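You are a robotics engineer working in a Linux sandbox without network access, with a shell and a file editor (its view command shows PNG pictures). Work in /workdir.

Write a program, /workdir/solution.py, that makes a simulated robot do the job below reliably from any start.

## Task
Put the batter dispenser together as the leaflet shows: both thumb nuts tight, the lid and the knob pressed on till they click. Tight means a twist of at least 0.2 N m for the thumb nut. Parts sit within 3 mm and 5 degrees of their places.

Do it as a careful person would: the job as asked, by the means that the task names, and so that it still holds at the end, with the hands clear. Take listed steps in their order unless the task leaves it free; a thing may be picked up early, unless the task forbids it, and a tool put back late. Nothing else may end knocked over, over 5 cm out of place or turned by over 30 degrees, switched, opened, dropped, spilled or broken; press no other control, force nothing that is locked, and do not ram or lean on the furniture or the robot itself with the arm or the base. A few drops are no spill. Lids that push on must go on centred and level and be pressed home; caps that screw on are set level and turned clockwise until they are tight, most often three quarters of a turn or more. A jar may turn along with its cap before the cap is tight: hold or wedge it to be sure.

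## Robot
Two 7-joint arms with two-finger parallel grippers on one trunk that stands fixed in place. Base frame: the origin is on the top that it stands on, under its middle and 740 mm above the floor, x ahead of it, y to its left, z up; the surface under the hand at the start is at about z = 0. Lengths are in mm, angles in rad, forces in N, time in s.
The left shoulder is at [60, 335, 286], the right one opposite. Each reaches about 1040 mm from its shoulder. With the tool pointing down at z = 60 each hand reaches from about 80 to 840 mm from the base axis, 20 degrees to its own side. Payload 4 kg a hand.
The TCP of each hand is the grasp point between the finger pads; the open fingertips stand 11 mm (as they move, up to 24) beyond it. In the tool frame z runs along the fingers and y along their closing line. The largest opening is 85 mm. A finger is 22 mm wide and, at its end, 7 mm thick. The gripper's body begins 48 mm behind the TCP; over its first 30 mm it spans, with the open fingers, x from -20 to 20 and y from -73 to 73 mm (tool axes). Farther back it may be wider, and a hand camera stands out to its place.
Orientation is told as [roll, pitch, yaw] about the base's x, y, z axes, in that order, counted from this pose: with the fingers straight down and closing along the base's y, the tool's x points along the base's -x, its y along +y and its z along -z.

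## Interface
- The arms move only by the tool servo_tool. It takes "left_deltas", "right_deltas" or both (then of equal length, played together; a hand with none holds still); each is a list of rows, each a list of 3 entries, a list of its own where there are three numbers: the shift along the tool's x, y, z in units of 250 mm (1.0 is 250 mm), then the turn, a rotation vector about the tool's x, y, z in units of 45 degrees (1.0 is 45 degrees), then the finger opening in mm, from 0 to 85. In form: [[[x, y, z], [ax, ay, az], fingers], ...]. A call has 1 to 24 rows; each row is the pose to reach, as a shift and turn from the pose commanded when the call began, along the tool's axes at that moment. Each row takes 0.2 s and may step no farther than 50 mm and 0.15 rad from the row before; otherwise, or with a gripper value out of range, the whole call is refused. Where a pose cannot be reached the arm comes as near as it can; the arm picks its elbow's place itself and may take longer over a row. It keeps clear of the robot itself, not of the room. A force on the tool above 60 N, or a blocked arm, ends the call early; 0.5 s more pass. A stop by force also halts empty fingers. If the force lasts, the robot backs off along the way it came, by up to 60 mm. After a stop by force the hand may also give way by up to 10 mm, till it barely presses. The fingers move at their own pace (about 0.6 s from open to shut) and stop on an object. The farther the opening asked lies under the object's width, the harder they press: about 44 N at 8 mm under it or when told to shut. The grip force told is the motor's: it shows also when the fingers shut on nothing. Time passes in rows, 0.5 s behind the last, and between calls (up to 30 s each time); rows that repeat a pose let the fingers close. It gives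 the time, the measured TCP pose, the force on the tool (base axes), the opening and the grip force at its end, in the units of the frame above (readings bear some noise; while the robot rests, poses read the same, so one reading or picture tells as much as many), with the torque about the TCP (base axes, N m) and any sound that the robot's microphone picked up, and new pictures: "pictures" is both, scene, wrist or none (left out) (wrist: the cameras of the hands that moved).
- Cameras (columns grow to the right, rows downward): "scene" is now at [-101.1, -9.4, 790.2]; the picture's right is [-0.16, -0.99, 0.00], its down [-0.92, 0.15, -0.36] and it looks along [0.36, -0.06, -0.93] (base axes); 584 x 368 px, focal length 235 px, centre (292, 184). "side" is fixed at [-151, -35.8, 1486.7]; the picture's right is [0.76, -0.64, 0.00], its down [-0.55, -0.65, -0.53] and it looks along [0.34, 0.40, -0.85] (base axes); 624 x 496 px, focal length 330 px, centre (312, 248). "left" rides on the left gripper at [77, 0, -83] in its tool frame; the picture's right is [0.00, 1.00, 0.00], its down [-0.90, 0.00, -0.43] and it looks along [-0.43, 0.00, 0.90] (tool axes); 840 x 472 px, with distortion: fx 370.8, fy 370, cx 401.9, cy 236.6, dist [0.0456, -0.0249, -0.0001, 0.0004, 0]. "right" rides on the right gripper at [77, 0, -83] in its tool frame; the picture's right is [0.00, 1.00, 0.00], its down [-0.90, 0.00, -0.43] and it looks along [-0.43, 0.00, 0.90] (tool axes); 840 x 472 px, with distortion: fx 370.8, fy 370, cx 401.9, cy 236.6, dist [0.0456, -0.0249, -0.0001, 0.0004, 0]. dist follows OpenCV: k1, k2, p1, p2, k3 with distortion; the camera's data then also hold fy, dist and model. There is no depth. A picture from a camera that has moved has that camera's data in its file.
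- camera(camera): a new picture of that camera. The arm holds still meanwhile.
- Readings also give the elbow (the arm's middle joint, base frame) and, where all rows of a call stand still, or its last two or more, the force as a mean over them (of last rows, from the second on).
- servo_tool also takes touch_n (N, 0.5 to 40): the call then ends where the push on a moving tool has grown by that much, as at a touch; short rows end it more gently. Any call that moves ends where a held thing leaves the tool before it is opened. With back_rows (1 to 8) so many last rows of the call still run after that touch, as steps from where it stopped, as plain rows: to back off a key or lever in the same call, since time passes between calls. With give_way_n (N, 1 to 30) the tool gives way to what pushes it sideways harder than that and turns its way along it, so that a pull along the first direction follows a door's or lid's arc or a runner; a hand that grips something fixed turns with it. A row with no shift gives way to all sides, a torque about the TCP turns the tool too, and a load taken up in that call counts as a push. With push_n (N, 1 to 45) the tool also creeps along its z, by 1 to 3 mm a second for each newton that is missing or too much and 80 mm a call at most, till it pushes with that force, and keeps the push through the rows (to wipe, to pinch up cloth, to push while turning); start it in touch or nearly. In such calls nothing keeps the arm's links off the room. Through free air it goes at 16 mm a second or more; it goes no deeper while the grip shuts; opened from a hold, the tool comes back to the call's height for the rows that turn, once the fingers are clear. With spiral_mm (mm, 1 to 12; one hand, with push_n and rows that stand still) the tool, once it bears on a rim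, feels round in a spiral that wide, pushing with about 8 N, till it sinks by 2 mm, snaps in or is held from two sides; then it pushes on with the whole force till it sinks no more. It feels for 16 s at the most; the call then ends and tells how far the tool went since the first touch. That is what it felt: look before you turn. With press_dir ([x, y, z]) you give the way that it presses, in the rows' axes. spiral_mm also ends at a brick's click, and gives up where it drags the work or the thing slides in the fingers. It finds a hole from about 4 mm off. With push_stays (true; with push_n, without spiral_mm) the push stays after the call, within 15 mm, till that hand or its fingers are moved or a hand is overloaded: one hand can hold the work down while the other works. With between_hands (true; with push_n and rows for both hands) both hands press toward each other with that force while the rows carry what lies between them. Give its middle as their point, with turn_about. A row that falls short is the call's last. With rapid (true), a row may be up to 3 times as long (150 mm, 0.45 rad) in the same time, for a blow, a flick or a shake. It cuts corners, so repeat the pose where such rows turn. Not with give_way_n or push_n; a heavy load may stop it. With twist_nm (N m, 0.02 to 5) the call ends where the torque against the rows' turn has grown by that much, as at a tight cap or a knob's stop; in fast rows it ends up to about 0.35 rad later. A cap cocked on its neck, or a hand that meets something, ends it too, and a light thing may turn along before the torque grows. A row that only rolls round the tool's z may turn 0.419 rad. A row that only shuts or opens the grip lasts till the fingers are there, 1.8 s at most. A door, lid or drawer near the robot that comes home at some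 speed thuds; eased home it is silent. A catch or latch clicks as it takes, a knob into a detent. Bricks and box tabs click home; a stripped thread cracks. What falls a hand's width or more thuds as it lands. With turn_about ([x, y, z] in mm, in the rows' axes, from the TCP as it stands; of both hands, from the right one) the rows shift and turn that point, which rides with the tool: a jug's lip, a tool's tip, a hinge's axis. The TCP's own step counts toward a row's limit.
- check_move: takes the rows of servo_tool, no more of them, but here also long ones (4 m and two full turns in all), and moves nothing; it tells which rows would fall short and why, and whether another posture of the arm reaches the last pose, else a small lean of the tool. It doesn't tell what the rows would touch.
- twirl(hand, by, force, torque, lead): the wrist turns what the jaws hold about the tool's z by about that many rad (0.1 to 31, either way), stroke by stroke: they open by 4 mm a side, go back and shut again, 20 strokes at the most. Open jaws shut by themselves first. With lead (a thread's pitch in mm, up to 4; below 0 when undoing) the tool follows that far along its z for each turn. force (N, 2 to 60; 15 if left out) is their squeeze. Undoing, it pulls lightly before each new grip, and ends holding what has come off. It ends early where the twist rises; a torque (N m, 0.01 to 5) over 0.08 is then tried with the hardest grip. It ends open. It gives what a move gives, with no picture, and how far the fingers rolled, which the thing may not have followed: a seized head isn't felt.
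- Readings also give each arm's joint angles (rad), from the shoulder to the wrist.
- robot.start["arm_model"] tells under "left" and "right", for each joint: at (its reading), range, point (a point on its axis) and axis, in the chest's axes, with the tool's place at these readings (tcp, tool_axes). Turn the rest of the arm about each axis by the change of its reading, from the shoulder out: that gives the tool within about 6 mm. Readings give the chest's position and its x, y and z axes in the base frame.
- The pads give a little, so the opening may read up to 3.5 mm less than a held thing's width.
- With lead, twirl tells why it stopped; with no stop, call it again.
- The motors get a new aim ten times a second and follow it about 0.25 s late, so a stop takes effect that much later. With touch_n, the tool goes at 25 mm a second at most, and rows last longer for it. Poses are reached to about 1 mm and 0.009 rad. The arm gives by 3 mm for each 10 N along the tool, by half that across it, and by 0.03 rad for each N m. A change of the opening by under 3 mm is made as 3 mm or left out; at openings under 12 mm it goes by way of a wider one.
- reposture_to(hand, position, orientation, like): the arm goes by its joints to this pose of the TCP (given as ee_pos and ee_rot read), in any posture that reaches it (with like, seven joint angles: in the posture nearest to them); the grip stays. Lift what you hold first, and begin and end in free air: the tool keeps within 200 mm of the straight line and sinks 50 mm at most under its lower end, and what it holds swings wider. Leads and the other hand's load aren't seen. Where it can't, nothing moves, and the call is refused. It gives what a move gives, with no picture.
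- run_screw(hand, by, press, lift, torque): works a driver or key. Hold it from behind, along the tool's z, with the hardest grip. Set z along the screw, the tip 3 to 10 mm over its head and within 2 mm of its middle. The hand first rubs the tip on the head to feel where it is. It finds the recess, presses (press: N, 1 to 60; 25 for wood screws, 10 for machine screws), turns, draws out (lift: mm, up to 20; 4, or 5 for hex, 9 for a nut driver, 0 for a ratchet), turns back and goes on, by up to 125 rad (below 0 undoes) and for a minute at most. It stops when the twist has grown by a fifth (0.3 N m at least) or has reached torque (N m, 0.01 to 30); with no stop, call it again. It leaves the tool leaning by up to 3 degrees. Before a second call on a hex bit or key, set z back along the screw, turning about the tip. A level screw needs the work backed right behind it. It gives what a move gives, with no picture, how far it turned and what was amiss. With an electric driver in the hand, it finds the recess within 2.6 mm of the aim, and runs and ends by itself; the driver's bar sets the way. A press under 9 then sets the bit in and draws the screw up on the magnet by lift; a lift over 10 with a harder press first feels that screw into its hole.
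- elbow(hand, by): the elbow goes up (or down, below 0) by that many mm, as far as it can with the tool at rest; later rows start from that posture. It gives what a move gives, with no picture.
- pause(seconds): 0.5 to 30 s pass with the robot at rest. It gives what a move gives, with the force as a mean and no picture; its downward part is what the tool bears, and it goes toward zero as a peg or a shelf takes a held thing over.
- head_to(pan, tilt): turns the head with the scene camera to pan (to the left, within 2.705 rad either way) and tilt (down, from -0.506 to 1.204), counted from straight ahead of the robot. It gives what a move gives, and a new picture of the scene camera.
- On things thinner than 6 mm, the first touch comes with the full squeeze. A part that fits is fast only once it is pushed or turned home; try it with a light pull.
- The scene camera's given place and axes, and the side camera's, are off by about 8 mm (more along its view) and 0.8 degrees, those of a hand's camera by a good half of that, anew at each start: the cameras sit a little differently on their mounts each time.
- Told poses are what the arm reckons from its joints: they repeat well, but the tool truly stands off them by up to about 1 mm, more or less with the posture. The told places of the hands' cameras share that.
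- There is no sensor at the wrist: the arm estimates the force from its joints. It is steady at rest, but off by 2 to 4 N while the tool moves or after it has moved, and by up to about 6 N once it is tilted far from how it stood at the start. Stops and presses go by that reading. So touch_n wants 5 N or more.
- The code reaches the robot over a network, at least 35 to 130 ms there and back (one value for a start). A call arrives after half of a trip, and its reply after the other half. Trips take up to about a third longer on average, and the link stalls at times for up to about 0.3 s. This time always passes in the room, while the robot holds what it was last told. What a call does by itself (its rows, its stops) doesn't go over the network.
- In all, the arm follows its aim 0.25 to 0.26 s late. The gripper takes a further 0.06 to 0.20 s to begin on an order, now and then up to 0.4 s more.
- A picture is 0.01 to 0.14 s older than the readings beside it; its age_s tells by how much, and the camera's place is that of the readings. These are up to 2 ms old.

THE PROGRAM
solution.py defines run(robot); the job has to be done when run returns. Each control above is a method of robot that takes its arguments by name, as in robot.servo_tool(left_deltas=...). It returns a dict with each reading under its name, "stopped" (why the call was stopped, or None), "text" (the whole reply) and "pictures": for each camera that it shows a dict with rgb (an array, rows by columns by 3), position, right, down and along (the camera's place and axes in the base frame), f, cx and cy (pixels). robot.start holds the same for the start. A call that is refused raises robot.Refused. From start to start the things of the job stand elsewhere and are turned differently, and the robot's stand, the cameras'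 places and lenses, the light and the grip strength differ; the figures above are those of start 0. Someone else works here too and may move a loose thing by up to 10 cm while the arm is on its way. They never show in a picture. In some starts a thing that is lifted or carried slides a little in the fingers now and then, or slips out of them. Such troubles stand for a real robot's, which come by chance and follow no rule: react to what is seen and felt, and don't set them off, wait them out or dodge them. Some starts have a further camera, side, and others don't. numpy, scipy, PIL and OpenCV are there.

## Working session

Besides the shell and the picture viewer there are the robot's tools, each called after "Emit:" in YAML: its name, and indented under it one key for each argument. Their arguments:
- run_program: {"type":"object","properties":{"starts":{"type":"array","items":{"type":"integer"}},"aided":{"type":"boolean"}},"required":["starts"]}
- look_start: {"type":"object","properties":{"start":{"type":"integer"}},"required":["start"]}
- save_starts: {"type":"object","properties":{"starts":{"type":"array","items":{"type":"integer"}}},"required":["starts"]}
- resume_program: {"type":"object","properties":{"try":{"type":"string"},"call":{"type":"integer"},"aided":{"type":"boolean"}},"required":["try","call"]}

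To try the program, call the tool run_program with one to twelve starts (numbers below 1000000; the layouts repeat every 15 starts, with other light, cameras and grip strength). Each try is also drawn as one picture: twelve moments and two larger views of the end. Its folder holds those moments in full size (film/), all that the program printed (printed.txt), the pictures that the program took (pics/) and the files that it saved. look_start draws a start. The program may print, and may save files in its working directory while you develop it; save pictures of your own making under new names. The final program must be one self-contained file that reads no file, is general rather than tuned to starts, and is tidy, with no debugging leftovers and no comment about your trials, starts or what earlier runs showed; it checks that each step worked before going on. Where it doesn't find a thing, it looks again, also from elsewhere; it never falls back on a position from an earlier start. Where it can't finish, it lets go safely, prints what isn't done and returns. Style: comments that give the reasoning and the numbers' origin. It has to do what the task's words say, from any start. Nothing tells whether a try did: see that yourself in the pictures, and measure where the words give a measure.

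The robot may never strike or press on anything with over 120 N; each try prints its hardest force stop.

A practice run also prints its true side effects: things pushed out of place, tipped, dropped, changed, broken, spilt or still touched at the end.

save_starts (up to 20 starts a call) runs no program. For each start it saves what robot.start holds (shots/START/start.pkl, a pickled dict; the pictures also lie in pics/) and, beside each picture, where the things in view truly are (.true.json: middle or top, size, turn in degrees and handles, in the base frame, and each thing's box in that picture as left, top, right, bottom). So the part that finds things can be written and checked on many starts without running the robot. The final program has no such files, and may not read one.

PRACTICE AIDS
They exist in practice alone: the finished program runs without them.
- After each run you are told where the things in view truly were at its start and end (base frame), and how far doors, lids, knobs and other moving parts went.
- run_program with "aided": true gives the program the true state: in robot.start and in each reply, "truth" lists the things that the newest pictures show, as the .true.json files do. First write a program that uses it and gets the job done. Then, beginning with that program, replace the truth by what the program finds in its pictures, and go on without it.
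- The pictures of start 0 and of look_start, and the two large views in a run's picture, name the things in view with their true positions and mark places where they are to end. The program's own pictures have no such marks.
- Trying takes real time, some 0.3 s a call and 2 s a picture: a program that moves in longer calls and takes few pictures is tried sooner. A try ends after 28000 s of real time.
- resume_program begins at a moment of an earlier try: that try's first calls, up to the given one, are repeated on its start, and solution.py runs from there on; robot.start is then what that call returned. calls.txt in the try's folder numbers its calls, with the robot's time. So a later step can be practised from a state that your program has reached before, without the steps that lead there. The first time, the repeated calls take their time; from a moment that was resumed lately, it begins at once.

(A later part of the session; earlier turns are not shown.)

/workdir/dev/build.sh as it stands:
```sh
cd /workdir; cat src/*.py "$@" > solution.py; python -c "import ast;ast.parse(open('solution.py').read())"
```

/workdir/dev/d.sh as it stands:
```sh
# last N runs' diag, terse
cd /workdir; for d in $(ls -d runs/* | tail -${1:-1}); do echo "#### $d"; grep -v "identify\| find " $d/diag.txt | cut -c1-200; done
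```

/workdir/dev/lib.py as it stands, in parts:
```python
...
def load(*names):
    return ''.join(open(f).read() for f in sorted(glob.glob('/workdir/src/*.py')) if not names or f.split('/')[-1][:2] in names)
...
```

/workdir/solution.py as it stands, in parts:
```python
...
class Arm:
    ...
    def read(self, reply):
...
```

```bash
cd /workdir && python - <<'E'
import json,glob,numpy as np
for n in (183,184,189,190,191,202,203,206,236,237,249,250,253,260,267,275,282,289,296,303,311,319,326,333,340,406,407,410):
    f=glob.glob(f'runs/077_start171/pics/{n:03d}_*.json')
    j=json.load(open(f[0])); print(n,np.round(j['position'],1),end=' | ')
E
echo; sh dev/build.sh dev/rec.py dev/main.py; echo "SKIP=('nozzle','ring','hopper','strainer','rod','spring','lid','knob')" >> solution.py
```

```text
183 [369.5 266.2 234.4] | 184 [432.3 200.4 234.4] | 189 [516.6 118.  178.3] | 190 [441.4  56.7 177.4] | 191 [507.9  71.7 146.6] | 202 [404.1 173.9 231.3] | 203 [464.1 250.2 231.2] | 206 [466.6 202.  211. ] | 236 [525.  520.  176.3] | 237 [587.  486.  147.5] | 249 [323.7 122.9 241.4] | 250 [306.5   9.2 241.1] | 253 [327.5  55.6 209.7] | 260 [327.2  56.7 209.2] | 267 [327.1  56.  209. ] | 275 [328.5  55.2 209.3] | 282 [325.9  54.5 209.2] | 289 [328.1  55.2 211. ] | 296 [327.6  54.5 211. ] | 303 [327.4  57.8 213.7] | 311 [325.9  58.2 214. ] | 319 [327.2  56.9 212.2] | 326 [326.2  55.7 213.6] | 333 [328.   56.9 213.2] | 340 [325.1  57.4 213.4] | 406 [284.3 216.6 240.3] | 407 [387.7 153.5 241. ] | 410 [313.6 177.4 210.6] | 
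```

Emit:
run_program:
  starts: [171]
  aided: true

```text
start 171: the program ran to its end; ended at 815 s after 253 calls; force stops 0; side effects: none; picture: runs/078_start171/film.png
truly, at the start (base frame, mm): dispenser stand middle [330.0, 166.0, 48.0], turned 44.0 degrees; drip tray middle [493.0, 307.0, 9.0], turned 67.0 degrees; drip grid middle [718.0, 361.0, 14.0], turned 40.0 degrees; bridge plate middle [370.0, 432.0, 18.0], turned 47.0 degrees; nozzle middle [-36.0, -106.0, 30.0], turned -10.0 degrees; seal ring middle [544.0, 151.0, 4.0], turned 104.0 degrees; hopper middle [118.0, 156.0, 50.0], turned 64.0 degrees; strainer middle [49.0, -198.0, 14.0], turned 74.0 degrees; valve rod middle [286.0, -92.0, 72.0], turned 39.0 degrees; spring middle [357.0, 8.0, 16.0], turned 1.0 degrees; thumb nut middle [440.0, 108.0, 9.0], turned -3.0 degrees; thumb nut middle [511.0, 467.0, 9.0], turned 142.0 degrees; hopper lid middle [169.0, -46.0, 17.0], turned -44.0 degrees; lift knob middle [614.0, 353.0, 14.0], turned -45.0 degrees; leaflet middle [251.0, 529.0, 133.0], turned 45.0 degrees; drying block middle [251.0, -120.0, 15.0], turned 39.0 degrees
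truly, at the end (base frame, mm): dispenser stand middle [330.0, 166.0, 48.0], turned 44.0 degrees; drip tray middle [331.0, 166.0, 25.0], turned 43.0 degrees; drip grid middle [331.0, 166.0, 34.0], turned 43.0 degrees; bridge plate middle [331.0, 166.0, 82.0], turned 44.0 degrees; nozzle middle [-36.0, -106.0, 30.0], turned -10.0 degrees; seal ring middle [544.0, 151.0, 4.0], turned 104.0 degrees; hopper middle [118.0, 156.0, 50.0], turned 64.0 degrees; strainer middle [49.0, -198.0, 14.0], turned 74.0 degrees; valve rod middle [286.0, -92.0, 72.0], turned 39.0 degrees; thumb nut middle [390.0, 222.0, 95.0], turned -14.0 degrees; thumb nut middle [271.0, 109.0, 95.0], turned 59.0 degrees; hopper lid middle [169.0, -46.0, 17.0], turned -44.0 degrees; lift knob middle [614.0, 353.0, 14.0], turned -45.0 degrees; leaflet middle [251.0, 529.0, 133.0], turned 45.0 degrees
ALL DONE
real 441 cpu 56 MB 648
```

```bash
cd /workdir && cp dev/cand_076.py solution.py; sh dev/d.sh 1 | sed -n '/step 3/,$p' | cut -c1-190 | head -60
```

```text
== step 3 nut call 181 t 353 real 200
   [186] confirm nut x2 sup 0.61/0.62 moved [0.3 0.1 0.1] [0. 0. 0.] at [440.1 108.4   0.1]  err [0.1 0.4 0.1]
   [187] take nut x1 sup 0.55 moved [ 0.3 -0.3  1. ] [0. 0. 0.] at [440.5 108.    1.1]  err [0.5 0.  1.1]
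   [187] confirm nut x3 sup 0.58/0.59 moved [ 0.  -0.1  0.2] [0. 0. 0.] at [440.2 108.3   0.3]  err [0.2 0.3 0.3]
   [193] took nut left lean 0 gap 24.4
   [197] check_load nut x1 sup 0.58/0.63 moved [-0.  -0.  -0.8] [0.  0.2 0. ] at [329.3 193.5 118.9]  err [-0.7  0.5 -0.1]
   [198] check_load nut x1 sup 0.56/0.59 moved [-0. -0. -0.] [-0.   0.2  0. ] at [387.4 269.9 118.3] tilt 0.6 err [-0.7 -0.1 -0.7] truetilt 1
   [198] sight_base bridge x2 sup 0.49 moved [-1.5  0.3 -0.6] [ 0.   0.  -0.3] at [329.2 166.1  77.4]  err [-1.8  0.1 -0.6]
   [201] check_load nut x1 sup 0.62/0.67 moved [0. 0. 0.] [-0.   0.2 -0. ] at [389.  222.8 100. ]  err [-1.   0.8  0. ]
   [201] sight_base bridge x3 sup 0.50 moved [ 0.8 -0.5 -0.5] [0.  0.  0.3] at [330.  165.6  77.5]  err [-1.  -0.4 -0.5]
   [206] NOTE stopped in row 5 (left hand): the force on the tool changed by as much as was asked | z 122.8 F [0.4, 0.5, 0.6] M [-0.12, 0.06, -0.13] gap 24.1
   [206] set in, over seat by [-0.5 -0.1  7. ]
   [207] NOTE fingers rolled: 16.581 | z 119.4 F [1.0, -0.4, 0.2] M [0.18, 0.19, -0.21] gap 35.9
   [207] NOTE strokes: 6 | z 119.4 F [1.0, -0.4, 0.2] M [0.18, 0.19, -0.21] gap 35.9
   [208] NOTE fingers rolled: 15.708 | z 116.1 F [0.0, -0.7, 0.0] M [0.28, 0.04, 0.06] gap 35.9
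   [208] NOTE strokes: 6 | z 116.1 F [0.0, -0.7, 0.0] M [0.28, 0.04, 0.06] gap 35.9
   [209] NOTE fingers rolled: 5.847 | z 115.4 F [1.1, 0.3, 0.5] M [0.06, 0.29, -0.23] gap 35.9
   [209] NOTE strokes: 4 | z 115.4 F [1.1, 0.3, 0.5] M [0.06, 0.29, -0.23] gap 35.9
   [209] NOTE stopped: the twist at the wrist rose to the torque asked for | z 115.4 F [1.1, 0.3, 0.5] M [0.06, 0.29, -0.23] gap 35.9
   [214] confirm nut x2 sup 0.49/0.50 moved [ 0.6  0.3 -0.6] [0. 0. 0.] at [389.6 222.8  85.4]  err [-0.4 -0.2 -0.6]
== step 4 nut call 214 t 575 real 313
   [220] confirm nut x2 sup 0.55/0.57 moved [ 0.1 -0.   0.6] [0. 0. 0.] at [511.  466.9   0.6]  err [ 0.  -0.1  0.6]
   [221] take nut x1 sup 0.59 moved [0.7 0.3 1.1] [0. 0. 0.] at [511.8 467.2   1.8]  err [0.8 0.2 1.8]
   [221] confirm nut x3 sup 0.56/0.57 moved [0.1 0.  0.2] [0. 0. 0.] at [511.1 466.9   0.8]  err [ 0.1 -0.1  0.8]
   [226] took nut left lean 0 gap 25.5
   [231] check_load nut x1 sup 0.53/0.58 moved [-0.  -0.  -0.5] [-0.   0.2 -0. ] at [292.9 150.9 128.3]  err [-0.1 -0.1  0.3]
   [232] check_load nut x1 sup 0.53/0.56 moved [ 0.1  0.  -0.1] [0.  0.1 0. ] at [252.2  62.4 128.2]  err [ 0.2 -0.5  0.2]
   [232] sight_base bridge x2 sup 0.69 moved [ 1.1  0.6 -0.5] [ 0.   0.  -0.3] at [331.1 166.2  77.5]  err [ 0.1  0.2 -0.5]
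   [236] check_load nut x1 sup 0.56/0.59 moved [ 0.  -0.  -0.1] [-0.   0.2 -0. ] at [271.6 109.3  99. ]  err [ 0.6  0.3 -0. ]
   [236] sight_base bridge x3 sup 0.70 moved [ 0.   0.1 -0.6] [ 0.  0. -0.] at [331.1 166.3  77.4]  err [ 0.1  0.3 -0.6]
   [241] NOTE stopped in row 3 (left hand): the force on the tool changed by as much as was asked | z 124.0 F [1.8, 0.1, 0.9] M [0.22, 0.18, -0.04] gap 25.5
   [241] set in, over seat by [0.2 0.2 8.3]
   [242] NOTE fingers rolled: 16.755 | z 120.6 F [-0.1, 1.1, 0.1] M [0.01, -0.09, -0.09] gap 38.1
   [242] NOTE strokes: 6 | z 120.6 F [-0.1, 1.1, 0.1] M [0.01, -0.09, -0.09] gap 38.1
   [243] NOTE fingers rolled: 15.708 | z 116.0 F [0.2, -0.3, 0.5] M [0.23, 0.01, -0.14] gap 35.9
   [243] NOTE strokes: 6 | z 116.0 F [0.2, -0.3, 0.5] M [0.23, 0.01, -0.14] gap 35.9
   [244] NOTE fingers rolled: 5.393 | z 114.6 F [1.1, -0.5, 0.5] M [0.33, 0.18, -0.16] gap 35.9
   [244] NOTE strokes: 5 | z 114.6 F [1.1, -0.5, 0.5] M [0.33, 0.18, -0.16] gap 35.9
   [244] NOTE stopped: the twist at the wrist rose to the torque asked for | z 114.6 F [1.1, -0.5, 0.5] M [0.33, 0.18, -0.16] gap 35.9
   [249] confirm nut x2 sup 0.49/0.51 moved [-0.8  0.1 -0.1] [0. 0. 0.] at [271.  109.8  85.9]  err [-0.   0.8 -0.1]
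```

```bash
cd /workdir && cmp solution.py dev/cand_076.py && echo same && wc -l solution.py && python -c "import ast;ast.parse(open('solution.py').read());print('ok')" && grep -nE "open\(|pickle|truth|aided|imwrite|np\.save|np\.load" solution.py | head -20; ls
```

```text
same
2240 solution.py
ok
dev
pics
runs
shots
solution.py
src
start0
```

```bash
cd /workdir && sed -n 1,140p solution.py
```

```text
"""Put the batter dispenser together, one picture of the leaflet after the other.

The hand cameras survey the table, and every thing is found by fitting its shape to the edges in
the pictures. For each part a hand and a grip are chosen that have room both where it lies and
where it goes. It is looked at before the fingers close, again in the fingers and again over its
seat, and is then lowered by touch. Depth, twist or click, and a last look tell that it sits.
Whatever has slipped or been moved is searched for anew, and the step begins again.

Lengths are in mm, angles in rad and forces in N; places are in the base frame unless said.
"""
from contextlib import suppress
from copy import copy
from functools import lru_cache
from itertools import product
from typing import NamedTuple

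import cv2
import numpy as np
from scipy.spatial.transform import Rotation

UP = np.array([0.0, 0.0, 1.0])


# ---------------------------------------------------------------- poses

def wrap(angle, period=2 * np.pi):
    """The angle brought into half a period either side of zero."""
    return (angle + period / 2) % period - period / 2


def turn(rotvec):
    return Rotation.from_rotvec(rotvec).as_matrix()


def rotvec_of(matrix):
    return Rotation.from_matrix(matrix).as_rotvec()


def about_y(angle):
    c, s = np.cos(angle), np.sin(angle)
    return np.array([[c, 0, s], [0, 1, 0], [-s, 0, c]])


def about_z(angle):
    c, s = np.cos(angle), np.sin(angle)
    return np.array([[c, -s, 0], [s, c, 0], [0, 0, 1]])


def unit(vectors):
    return vectors / (np.linalg.norm(vectors, axis=-1, keepdims=True) + 1e-12)


def heading(vector):
    return float(np.arctan2(vector[1], vector[0]))


def level(angle):
    """The level unit vector with this heading."""
    return np.array([np.cos(angle), np.sin(angle), 0.0])


def apart(a, b):
    """The distance of two poses as seen from above."""
    return float(np.hypot(*(a.p - b.p)[:2]))


class Pose:
    """A place p and axes R (as columns) in some frame."""

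    def __init__(self, p=(0, 0, 0), R=np.eye(3)):
        self.p, self.R = np.array(p, float), np.array(R, float)

    def __mul__(self, other):
        return Pose(self.R @ other.p + self.p, self.R @ other.R)

    def inverse(self):
        return Pose(-self.R.T @ self.p, self.R.T)

    def outer(self, points):
        return np.asarray(points) @ self.R.T + self.p

    def inner(self, points):
        return (np.asarray(points) - self.p) @ self.R

    def shifted(self, shift):
        return Pose(self.p + shift, self.R)

    def raised(self, height):
        return self.shifted(UP * height)

    def turned(self, rotvec, about=None):
        about = self.p if about is None else about
        return Pose(turn(rotvec) @ (self.p - about) + about, turn(rotvec) @ self.R)

    @property
    def yaw(self):
        """Heading of the x axis, read off y so that it also holds for a tool that leans."""
        return heading(self.R[:, 1]) - np.pi / 2

    @property
    def tilt(self):
        return float(np.arccos(np.clip(self.R[2, 2], -1, 1)))


def at(x=0.0, y=0.0, z=0.0, yaw=0.0):
    return Pose((x, y, z), about_z(yaw))


def straight(start, end, step):
    """Poses on the straight way from start to end, at most step mm and 0.12 rad apart."""
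    shift, spin = end.p - start.p, rotvec_of(end.R @ start.R.T)
    count = int(max(np.linalg.norm(shift) / step, np.linalg.norm(spin) / 0.12)) + 1
    return [start.turned(spin * share).shifted(shift * share)
            for share in np.arange(1, count + 1) / count]


def toward(start, end):
    """The pose at start whose z axis points at end."""
    axis = unit(np.subtract(end, start))
    across = np.cross(UP, axis)
    return Pose(start, turn(unit(across) * np.arccos(axis[2])))


# ---------------------------------------------------------------- shapes

def box_distance(*excess):
    """Signed distance from a box, given how far a point lies beyond each pair of faces."""
    outside = np.sqrt(sum(np.maximum(e, 0) ** 2 for e in excess))
    return outside + np.minimum(np.maximum.reduce(excess), 0)


def grid_of(*axes):
    """All combinations of the values, one to a row."""
    return np.stack(np.meshgrid(*axes, indexing="ij"), -1).reshape(-1, len(axes))


def line_samples(a, b, spacing):
    """Points along a line, each with the line's direction."""
    count = max(1, int(np.linalg.norm(b - a) / spacing))
    shares = (np.arange(count)[:, None] + 0.5) / count
```

Emit:
run_program:
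  starts: [177,178,179,180,181,182]

```text
start 177: the program ran to its end; ended at 1268 s after 519 calls; force stops 0; side effects: none; picture: runs/079_start177/film.png
truly, at the start (base frame, mm): dispenser stand middle [433.0, 101.0, 48.0], turned -34.0 degrees; drip tray middle [257.0, 294.0, 9.0], turned 66.0 degrees; drip grid middle [596.0, 182.0, 14.0], turned -17.0 degrees; bridge plate middle [607.0, 410.0, 18.0], turned 36.0 degrees; nozzle middle [294.0, -197.0, 30.0], turned 70.0 degrees; seal ring middle [758.0, 323.0, 4.0], turned -87.0 degrees; hopper middle [215.0, 31.0, 50.0], turned 127.0 degrees; strainer middle [66.0, -115.0, 14.0], turned 171.0 degrees; valve rod middle [316.0, -55.0, 72.0], turned 47.0 degrees; spring middle [374.0, -128.0, 16.0], turned -28.0 degrees; thumb nut middle [320.0, 47.0, 9.0], turned 120.0 degrees; thumb nut middle [476.0, 293.0, 9.0], turned 124.0 degrees; hopper lid middle [147.0, 160.0, 17.0], turned 145.0 degrees; lift knob middle [631.0, 311.0, 14.0], turned -160.0 degrees; leaflet middle [426.0, 539.0, 133.0], turned 47.0 degrees; drying block middle [285.0, -89.0, 15.0], turned 47.0 degrees
truly, at the end (base frame, mm): dispenser stand middle [433.0, 100.0, 48.0], turned -34.0 degrees; drip tray middle [433.0, 100.0, 25.0], turned -34.0 degrees; drip grid middle [435.0, 101.0, 34.0], turned -33.0 degrees; bridge plate middle [433.0, 99.0, 82.0], turned -34.0 degrees; nozzle middle [434.0, 99.0, 90.0], turned 96.0 degrees; seal ring middle [434.0, 100.0, 100.0], turned -116.0 degrees; hopper middle [434.0, 99.0, 154.0], turned 169.0 degrees; strainer middle [433.0, 99.0, 168.0], turned -89.0 degrees; valve rod middle [433.0, 99.0, 178.0], turned 71.0 degrees; spring middle [432.0,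 100.0, 203.0], turned -2.0 degrees; thumb nut middle [501.0, 55.0, 95.0], turned -51.0 degrees; thumb nut middle [364.0, 145.0, 95.0], turned 68.0 degrees; hopper lid middle [434.0, 99.0, 213.0], turned 48.0 degrees; lift knob middle [433.0, 99.0, 252.0], turned -118.0 degrees; leaflet middle [426.0, 539.0, 133.0], turned 47.0 degrees
The dispenser is put together.

start 178: the program ran to its end; ended at 1292 s after 547 calls; force stops 0; side effects: none; picture: runs/079_start178/film.png
truly, at the start (base frame, mm): dispenser stand middle [408.0, 198.0, 48.0], turned 130.0 degrees; drip tray middle [567.0, 260.0, 9.0], turned 46.0 degrees; drip grid middle [709.0, 383.0, 14.0], turned -141.0 degrees; bridge plate middle [521.0, 396.0, 18.0], turned 56.0 degrees; nozzle middle [401.0, 31.0, 30.0], turned 155.0 degrees; seal ring middle [675.0, 264.0, 4.0], turned 148.0 degrees; hopper middle [168.0, 213.0, 50.0], turned 48.0 degrees; strainer middle [193.0, -133.0, 14.0], turned 120.0 degrees; valve rod middle [365.0, -50.0, 72.0], turned 18.0 degrees; spring middle [295.0, 81.0, 16.0], turned 11.0 degrees; thumb nut middle [614.0, 188.0, 9.0], turned 93.0 degrees; thumb nut middle [623.0, 66.0, 9.0], turned 87.0 degrees; hopper lid middle [137.0, 28.0, 17.0], turned 54.0 degrees; lift knob middle [840.0, 372.0, 14.0], turned -14.0 degrees; leaflet middle [317.0, 467.0, 133.0], turned 38.0 degrees; drying block middle [323.0, -64.0, 15.0], turned 18.0 degrees
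truly, at the end (base frame, mm): dispenser stand middle [408.0, 198.0, 48.0], turned 130.0 degrees; drip tray middle [408.0, 198.0, 25.0], turned -49.0 degrees; drip grid middle [408.0, 198.0, 34.0], turned 131.0 degrees; bridge plate middle [407.0, 198.0, 82.0], turned -50.0 degrees; nozzle middle [408.0, 198.0, 90.0], turned 179.0 degrees; seal ring middle [407.0, 198.0, 100.0], turned 126.0 degrees; hopper middle [408.0, 198.0, 154.0], turned 24.0 degrees; strainer middle [408.0, 198.0, 168.0], turned 168.0 degrees; valve rod middle [408.0, 198.0, 178.0], turned 54.0 degrees; thumb nut middle [355.0, 260.0, 95.0], turned 73.0 degrees; thumb nut middle [461.0, 135.0, 95.0], turned 72.0 degrees; hopper lid middle [408.0, 198.0, 213.0], turned 90.0 degrees; lift knob middle [408.0, 198.0, 252.0], turned -35.0 degrees; leaflet middle [317.0, 467.0, 133.0], turned 38.0 degrees
nut: the nut has just been moved; trying again
nut: the nut isn't where it was; trying again
The dispenser is put together.

start 179: the program ran to its end; ended at 1266 s after 524 calls; force stops 0; side effects: none; picture: runs/079_start179/film.png
truly, at the start (base frame, mm): dispenser stand middle [389.0, 177.0, 48.0], turned 45.0 degrees; drip tray middle [576.0, 189.0, 9.0], turned 64.0 degrees; drip grid middle [676.0, 365.0, 14.0], turned 47.0 degrees; bridge plate middle [551.0, 398.0, 18.0], turned 38.0 degrees; nozzle middle [69.0, -101.0, 30.0], turned -20.0 degrees; seal ring middle [732.0, 235.0, 4.0], turned -111.0 degrees; hopper middle [165.0, 101.0, 50.0], turned -63.0 degrees; strainer middle [153.0, -173.0, 14.0], turned 157.0 degrees; valve rod middle [299.0, -16.0, 72.0], turned 51.0 degrees; thumb nut middle [297.0, 73.0, 9.0], turned 32.0 degrees;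 thumb nut middle [576.0, 65.0, 9.0], turned -55.0 degrees; hopper lid middle [446.0, 5.0, 17.0], turned -27.0 degrees; lift knob middle [794.0, 362.0, 14.0], turned 159.0 degrees; drying block middle [271.0, -51.0, 15.0], turned 51.0 degrees; leaflet middle [389.0, 502.0, 133.0], turned 42.0 degrees; wooden rest middle [551.0, 398.0, 7.0], turned 38.0 degrees
truly, at the end (base frame, mm): dispenser stand middle [389.0, 177.0, 48.0], turned 45.0 degrees; drip tray middle [390.0, 177.0, 25.0], turned -135.0 degrees; drip grid middle [390.0, 179.0, 34.0], turned 44.0 degrees; bridge plate middle [389.0, 177.0, 82.0], turned 45.0 degrees; nozzle middle [388.0, 177.0, 90.0], turned 44.0 degrees; seal ring middle [388.0, 178.0, 100.0], turned -106.0 degrees; hopper middle [388.0, 177.0, 154.0], turned -69.0 degrees; strainer middle [388.0, 177.0, 168.0], turned 180.0 degrees; valve rod middle [388.0, 177.0, 178.0], turned 76.0 degrees; thumb nut middle [331.0, 119.0, 95.0], turned 100.0 degrees; thumb nut middle [447.0, 235.0, 95.0], turned -57.0 degrees; hopper lid middle [388.0, 177.0, 213.0], turned 27.0 degrees; lift knob middle [388.0, 177.0, 252.0], turned 131.0 degrees; leaflet middle [389.0, 502.0, 133.0], turned 42.0 degrees
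The dispenser is put together.

start 180: the program ran to its end; ended at 1273 s after 546 calls; force stops 0; side effects: none; picture: runs/079_start180/film.png
truly, at the start (base frame, mm): dispenser stand middle [369.0, 147.0, 48.0], turned 42.0 degrees; drip tray middle [727.0, 371.0, 9.0], turned -114.0 degrees; drip grid middle [605.0, 223.0, 14.0], turned 43.0 degrees; bridge plate middle [529.0, 349.0, 18.0], turned 45.0 degrees; nozzle middle [230.0, 303.0, 30.0], turned 110.0 degrees; seal ring middle [603.0, 123.0, 4.0], turned -65.0 degrees; hopper middle [143.0, 106.0, 50.0], turned -136.0 degrees; strainer middle [234.0, -229.0, 14.0], turned 128.0 degrees; valve rod middle [340.0, -74.0, 72.0], turned 35.0 degrees; spring middle [212.0, -76.0, 16.0], turned -22.0 degrees; thumb nut middle [555.0, 273.0, 9.0], turned 77.0 degrees; thumb nut middle [534.0, 58.0, 9.0], turned 36.0 degrees; hopper lid middle [79.0, -95.0, 17.0], turned 161.0 degrees; lift knob middle [704.0, 186.0, 14.0], turned 10.0 degrees; drying block middle [303.0, -100.0, 15.0], turned 35.0 degrees; leaflet middle [442.0, 546.0, 133.0], turned 44.0 degrees
truly, at the end (base frame, mm): dispenser stand middle [369.0, 146.0, 48.0], turned 42.0 degrees; drip tray middle [370.0, 146.0, 25.0], turned -139.0 degrees; drip grid middle [370.0, 147.0, 34.0], turned 41.0 degrees; bridge plate middle [370.0, 146.0, 82.0], turned 41.0 degrees; nozzle middle [368.0, 147.0, 90.0], turned 62.0 degrees; seal ring middle [368.0, 148.0, 100.0], turned -33.0 degrees; hopper middle [368.0, 147.0, 154.0], turned -151.0 degrees; strainer middle [368.0, 147.0, 168.0], turned 169.0 degrees; valve rod middle [368.0, 147.0, 178.0], turned 56.0 degrees; spring middle [368.0, 148.0, 203.0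], turned 5.0 degrees; thumb nut middle [431.0, 201.0, 95.0], turned 54.0 degrees; thumb nut middle [308.0, 92.0, 95.0], turned -3.0 degrees; hopper lid middle [368.0, 147.0, 213.0], turned -177.0 degrees; lift knob middle [368.0, 147.0, 252.0], turned 51.0 degrees; leaflet middle [442.0, 546.0, 133.0], turned 44.0 degrees
grid: the grid has just been moved; trying again
grid: the grid isn't where it was; trying again
The dispenser is put together.

start 181: the program ran to its end; ended at 1288 s after 535 calls; force stops 0; side effects: none; picture: runs/079_start181/film.png
truly, at the start (base frame, mm): dispenser stand middle [427.0, 160.0, 48.0], turned -137.0 degrees; drip tray middle [557.0, 283.0, 9.0], turned 43.0 degrees; drip grid middle [718.0, 328.0, 14.0], turned -29.0 degrees; bridge plate middle [580.0, 444.0, 18.0], turned 55.0 degrees; nozzle middle [165.0, -260.0, 30.0], turned -119.0 degrees; seal ring middle [780.0, 457.0, 4.0], turned -173.0 degrees; hopper middle [178.0, 255.0, 50.0], turned -179.0 degrees; strainer middle [200.0, -137.0, 14.0], turned -163.0 degrees; valve rod middle [401.0, -83.0, 72.0], turned 49.0 degrees; spring middle [288.0, 43.0, 16.0], turned 50.0 degrees; thumb nut middle [819.0, 324.0, 9.0], turned 118.0 degrees; thumb nut middle [513.0, 97.0, 9.0], turned -9.0 degrees; hopper lid middle [131.0, 38.0, 17.0], turned -61.0 degrees; lift knob middle [654.0, 393.0, 14.0], turned 79.0 degrees; leaflet middle [381.0, 531.0, 133.0], turned 54.0 degrees; drying block middle [371.0, -117.0, 15.0], turned 49.0 degrees
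truly, at the end (base frame, mm): dispenser stand middle [427.0, 160.0, 48.0], turned -137.0 degrees; drip tray middle [427.0, 159.0, 25.0], turned 43.0 degrees; drip grid middle [427.0, 159.0, 34.0], turned 43.0 degrees; bridge plate middle [428.0, 160.0, 82.0], turned 43.0 degrees; nozzle middle [426.0, 160.0, 90.0], turned -110.0 degrees; seal ring middle [426.0, 160.0, 100.0], turned 158.0 degrees; hopper middle [426.0, 160.0, 154.0], turned 168.0 degrees; strainer middle [426.0, 160.0, 168.0], turned -117.0 degrees; valve rod middle [426.0, 160.0, 178.0], turned 84.0 degrees; spring middle [426.0, 159.0, 203.0], turned 74.0 degrees; thumb nut middle [367.0, 104.0, 95.0], turned 34.0 degrees; thumb nut middle [487.0, 215.0, 95.0], turned -19.0 degrees; hopper lid middle [426.0, 160.0, 213.0], turned -84.0 degrees; lift knob middle [426.0, 160.0, 252.0], turned 75.0 degrees; leaflet middle [381.0, 531.0, 133.0], turned 54.0 degrees
tray: it left the fingers; trying again
The dispenser is put together.

start 182: the program ran to its end; ended at 1273 s after 536 calls; force stops 0; side effects: none; picture: runs/079_start182/film.png
truly, at the start (base frame, mm): dispenser stand middle [410.0, 121.0, 48.0], turned 36.0 degrees; drip tray middle [614.0, 239.0, 9.0], turned -178.0 degrees; drip grid middle [595.0, 69.0, 14.0], turned 61.0 degrees; bridge plate middle [556.0, 372.0, 18.0], turned 40.0 degrees; nozzle middle [249.0, -277.0, 30.0], turned -38.0 degrees; seal ring middle [689.0, 342.0, 4.0], turned -145.0 degrees; hopper middle [245.0, -17.0, 50.0], turned -132.0 degrees; strainer middle [174.0, -320.0, 14.0], turned -133.0 degrees; valve rod middle [313.0, -93.0, 72.0], turned 70.0 degrees; spring middle [394.0, -183.0, 16.0], turned 50.0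 degrees; thumb nut middle [732.0, 289.0, 9.0], turned 109.0 degrees; thumb nut middle [407.0, -51.0, 9.0], turned 177.0 degrees; hopper lid middle [108.0, -58.0, 17.0], turned -56.0 degrees; lift knob middle [828.0, 329.0, 14.0], turned -178.0 degrees; drying block middle [298.0, -136.0, 15.0], turned 70.0 degrees; leaflet middle [384.0, 500.0, 133.0], turned 36.0 degrees
truly, at the end (base frame, mm): dispenser stand middle [410.0, 121.0, 48.0], turned 36.0 degrees; drip tray middle [409.0, 122.0, 25.0], turned -144.0 degrees; drip grid middle [409.0, 122.0, 34.0], turned 36.0 degrees; bridge plate middle [411.0, 121.0, 82.0], turned 36.0 degrees; nozzle middle [409.0, 121.0, 90.0], turned 14.0 degrees; seal ring middle [409.0, 121.0, 100.0], turned -175.0 degrees; hopper middle [409.0, 121.0, 154.0], turned -104.0 degrees; strainer middle [409.0, 121.0, 168.0], turned -159.0 degrees; valve rod middle [409.0, 121.0, 178.0], turned 111.0 degrees; thumb nut middle [344.0, 73.0, 95.0], turned 52.0 degrees; thumb nut middle [476.0, 170.0, 95.0], turned 176.0 degrees; hopper lid middle [409.0, 121.0, 213.0], turned 33.0 degrees; lift knob middle [409.0, 121.0, 252.0], turned 144.0 degrees; leaflet middle [384.0, 500.0, 133.0], turned 36.0 degrees
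The dispenser is put together.
```

```bash
cd /workdir && cat dev/hidden.py && python dev/hidden.py 178 179 182; ls runs/079_start181 | head; cat runs/079_start181/printed.txt
```

```text
"""the second look after the spring was set (17 pictures from the end, if lid and knob went smoothly)"""
import cv2,numpy as np,glob,sys
ims=[]
for a in sys.argv[1:]:
    r,_,k=a.partition(':'); d=glob.glob(f'/workdir/runs/*_start{r}')[-1]; P=sorted(glob.glob(d+'/pics/*.png'),key=lambda f:int(f.split('/')[-1].split('_')[0]))
    f=P[-int(k or 17)]; im=cv2.imread(f)[:400,150:690].copy(); cv2.putText(im,r+' '+f.split('/')[-1][:3],(5,20),0,.7,(0,255,255),2); ims.append(cv2.resize(im,None,fx=.75,fy=.75,interpolation=cv2.INTER_AREA))
while len(ims)%4: ims.append(ims[0]*0)
cv2.imwrite('/workdir/pics/m.png',np.vstack([np.hstack(ims[k:k+4]) for k in range(0,len(ims),4)]))
calls.txt
film
film.png
pics
printed.txt
solution.py
tray: it left the fingers; trying again
The dispenser is put together.
```

View /workdir/runs/079_start181/film.png

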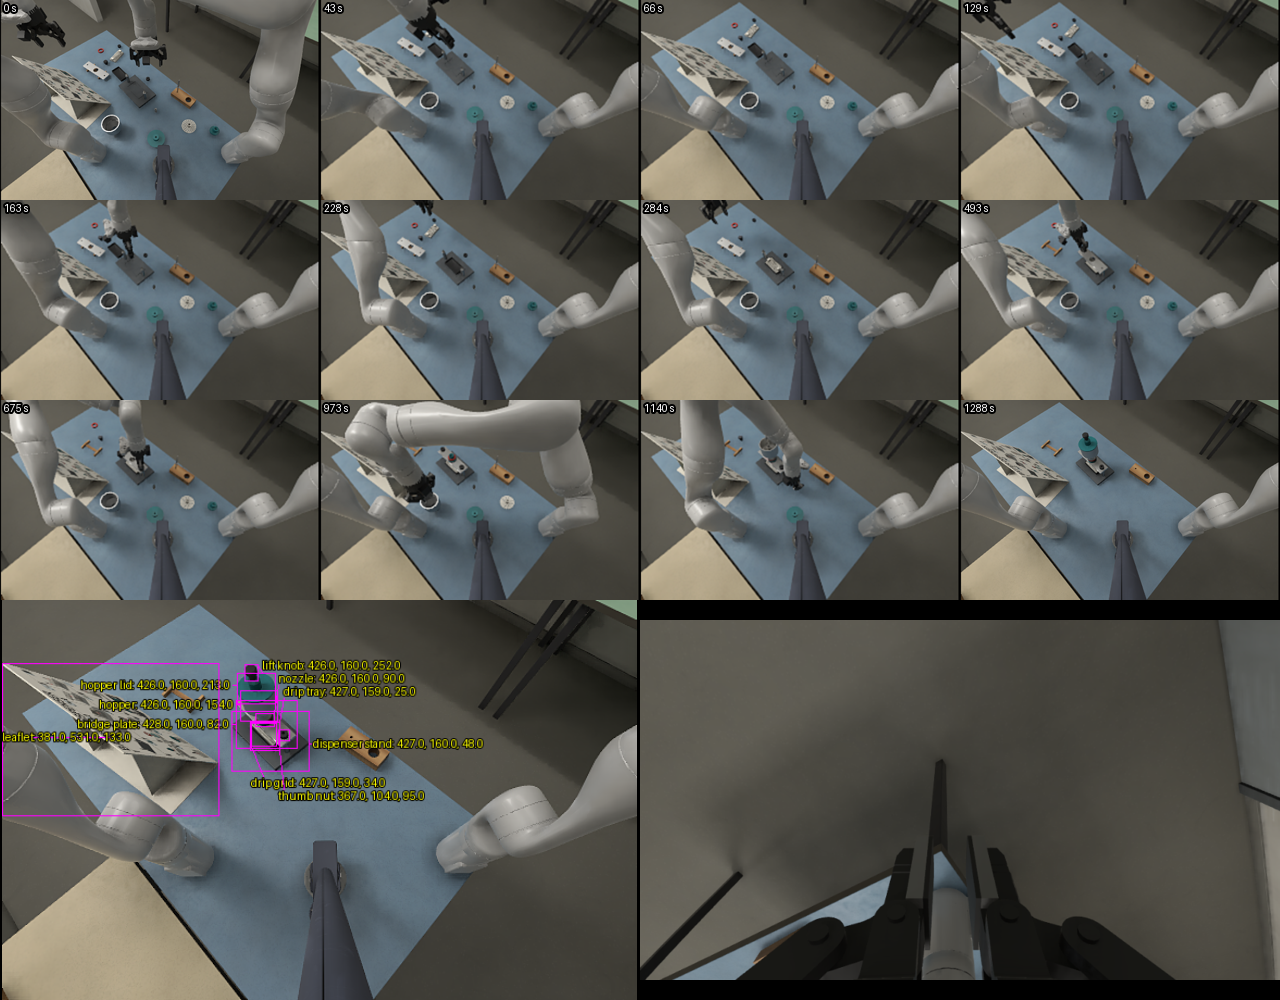

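View /workdir/pics/m.png

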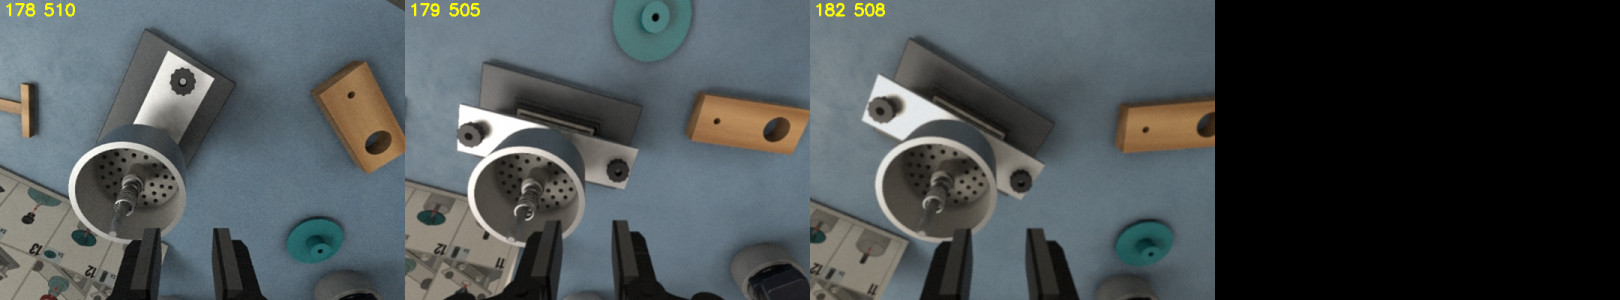

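```bash
cd /workdir && head -c 1200 runs/079_start181/calls.txt; echo; for r in 177 178 179 180 181 182; do echo $r clicks: $(grep -ci click runs/079_start$r/calls.txt) twirl: $(grep -c twirl runs/079_start$r/calls.txt); done; grep -n twirl runs/079_start181/calls.txt | cut -c1-260; grep -nE "click|twirl|twist|N m" solution.py
```

```text
1 0.8 s servo_tool
2 2.0 s servo_tool
3 4.7 s reposture_to
4 13.6 s reposture_to
5 14.4 s reposture_to
6 18.5 s reposture_to
7 22.5 s reposture_to
8 23.3 s reposture_to
9 24.5 s head_to
10 25.6 s reposture_to
11 28.5 s reposture_to
12 29.6 s servo_tool
13 32.0 s reposture_to
14 33.0 s servo_tool
15 35.5 s servo_tool
16 37.0 s servo_tool
17 39.1 s servo_tool
18 40.4 s reposture_to
19 43.4 s reposture_to
20 44.5 s servo_tool
21 46.9 s reposture_to
22 47.7 s reposture_to
23 48.8 s servo_tool
24 51.0 s servo_tool
25 52.8 s servo_tool
26 54.7 s servo_tool
27 56.4 s reposture_to
28 59.7 s reposture_to
29 62.9 s reposture_to
30 66.1 s reposture_to
31 67.2 s reposture_to
32 68.1 s reposture_to
33 71.8 s reposture_to
34 75.4 s reposture_to
35 76.3 s reposture_to
36 77.3 s servo_tool
37 79.4 s servo_tool
38 81.2 s servo_tool
39 83.1 s servo_tool
40 113.4 s reposture_to
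41 116.6 s reposture_to
42 119.8 s reposture_to
43 123.0 s reposture_to
44 123.8 s reposture_to
45 124.8 s reposture_to
46 128.9 s reposture_to
47 132.9 s reposture_to
48 134.1 s reposture_to
49 135.1 s servo_tool
50 136.2 s reposture_to
51 141.7 s reposture_to
52 142.8 s servo_tool
53 144.9 s servo_tool
54 151.1 s reposture_t
177 clicks: 0 twirl: 6
178 clicks: 0 twirl: 6
179 clicks: 0 twirl: 6
180 clicks: 0 twirl: 6
181 clicks: 0 twirl: 6
182 clicks: 0 twirl: 6
182:182 422.1 s twirl
183:183 493.0 s twirl
184:184 533.0 s twirl
235:235 675.4 s twirl
236:236 747.0 s twirl
237:237 787.1 s twirl
6:seat, and is then lowered by touch. Depth, twist or click, and a last look tell that it sits.
397:        self.clicked = False  # whether a click has been heard since this was last cleared
408:        self.clicked |= any(f"heard: {sound}" in self.text for sound in ("snap", "click"))
441:        bend, twist = np.arctan2(rest[0, 2], rest[2, 2]), np.arctan2(rest[1, 0], rest[1, 1])
443:        joints = np.array([-m * swing, lift, 0, elbow, m * roll, bend, m * twist])
1443:    def survey(self, area, twist=0.0):
1446:        twist (rad) turns all the stations, so that a second survey looks from elsewhere.
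1454:            for swing in np.arange(-1.9, 1.4, 0.3) + twist:
1513:        for twist, least in ((0.0, SURE), (0.15, SURE), (0.07, LIKELY)):
1514:            views += self.survey(area, twist)
1825:        for twist, area, least in ((0.0, disc(near, 180), first), (0.15, disc(near, 320), first),
1828:            views += self.survey(area, twist)
1889:NUT_TWIST = 0.3  # N m: half as much again as the 0.2 that counts as tight
1907:        self.fast = False  # whether the present step's part has come tight or clicked
2071:        """Run the nut down its stud till the twist tells that it is tight."""
2075:            arm.read(self.robot.twirl(hand=arm.side, by=31.0, force=15, torque=NUT_TWIST,
2092:        """Push the held part down, harder each time, till it clicks; catches take at 13 to 18 N.
2101:            self.fast |= arm.clicked
2107:            raise Trouble(f"the {part.name} didn't click")
2147:        arm.clicked = False
```

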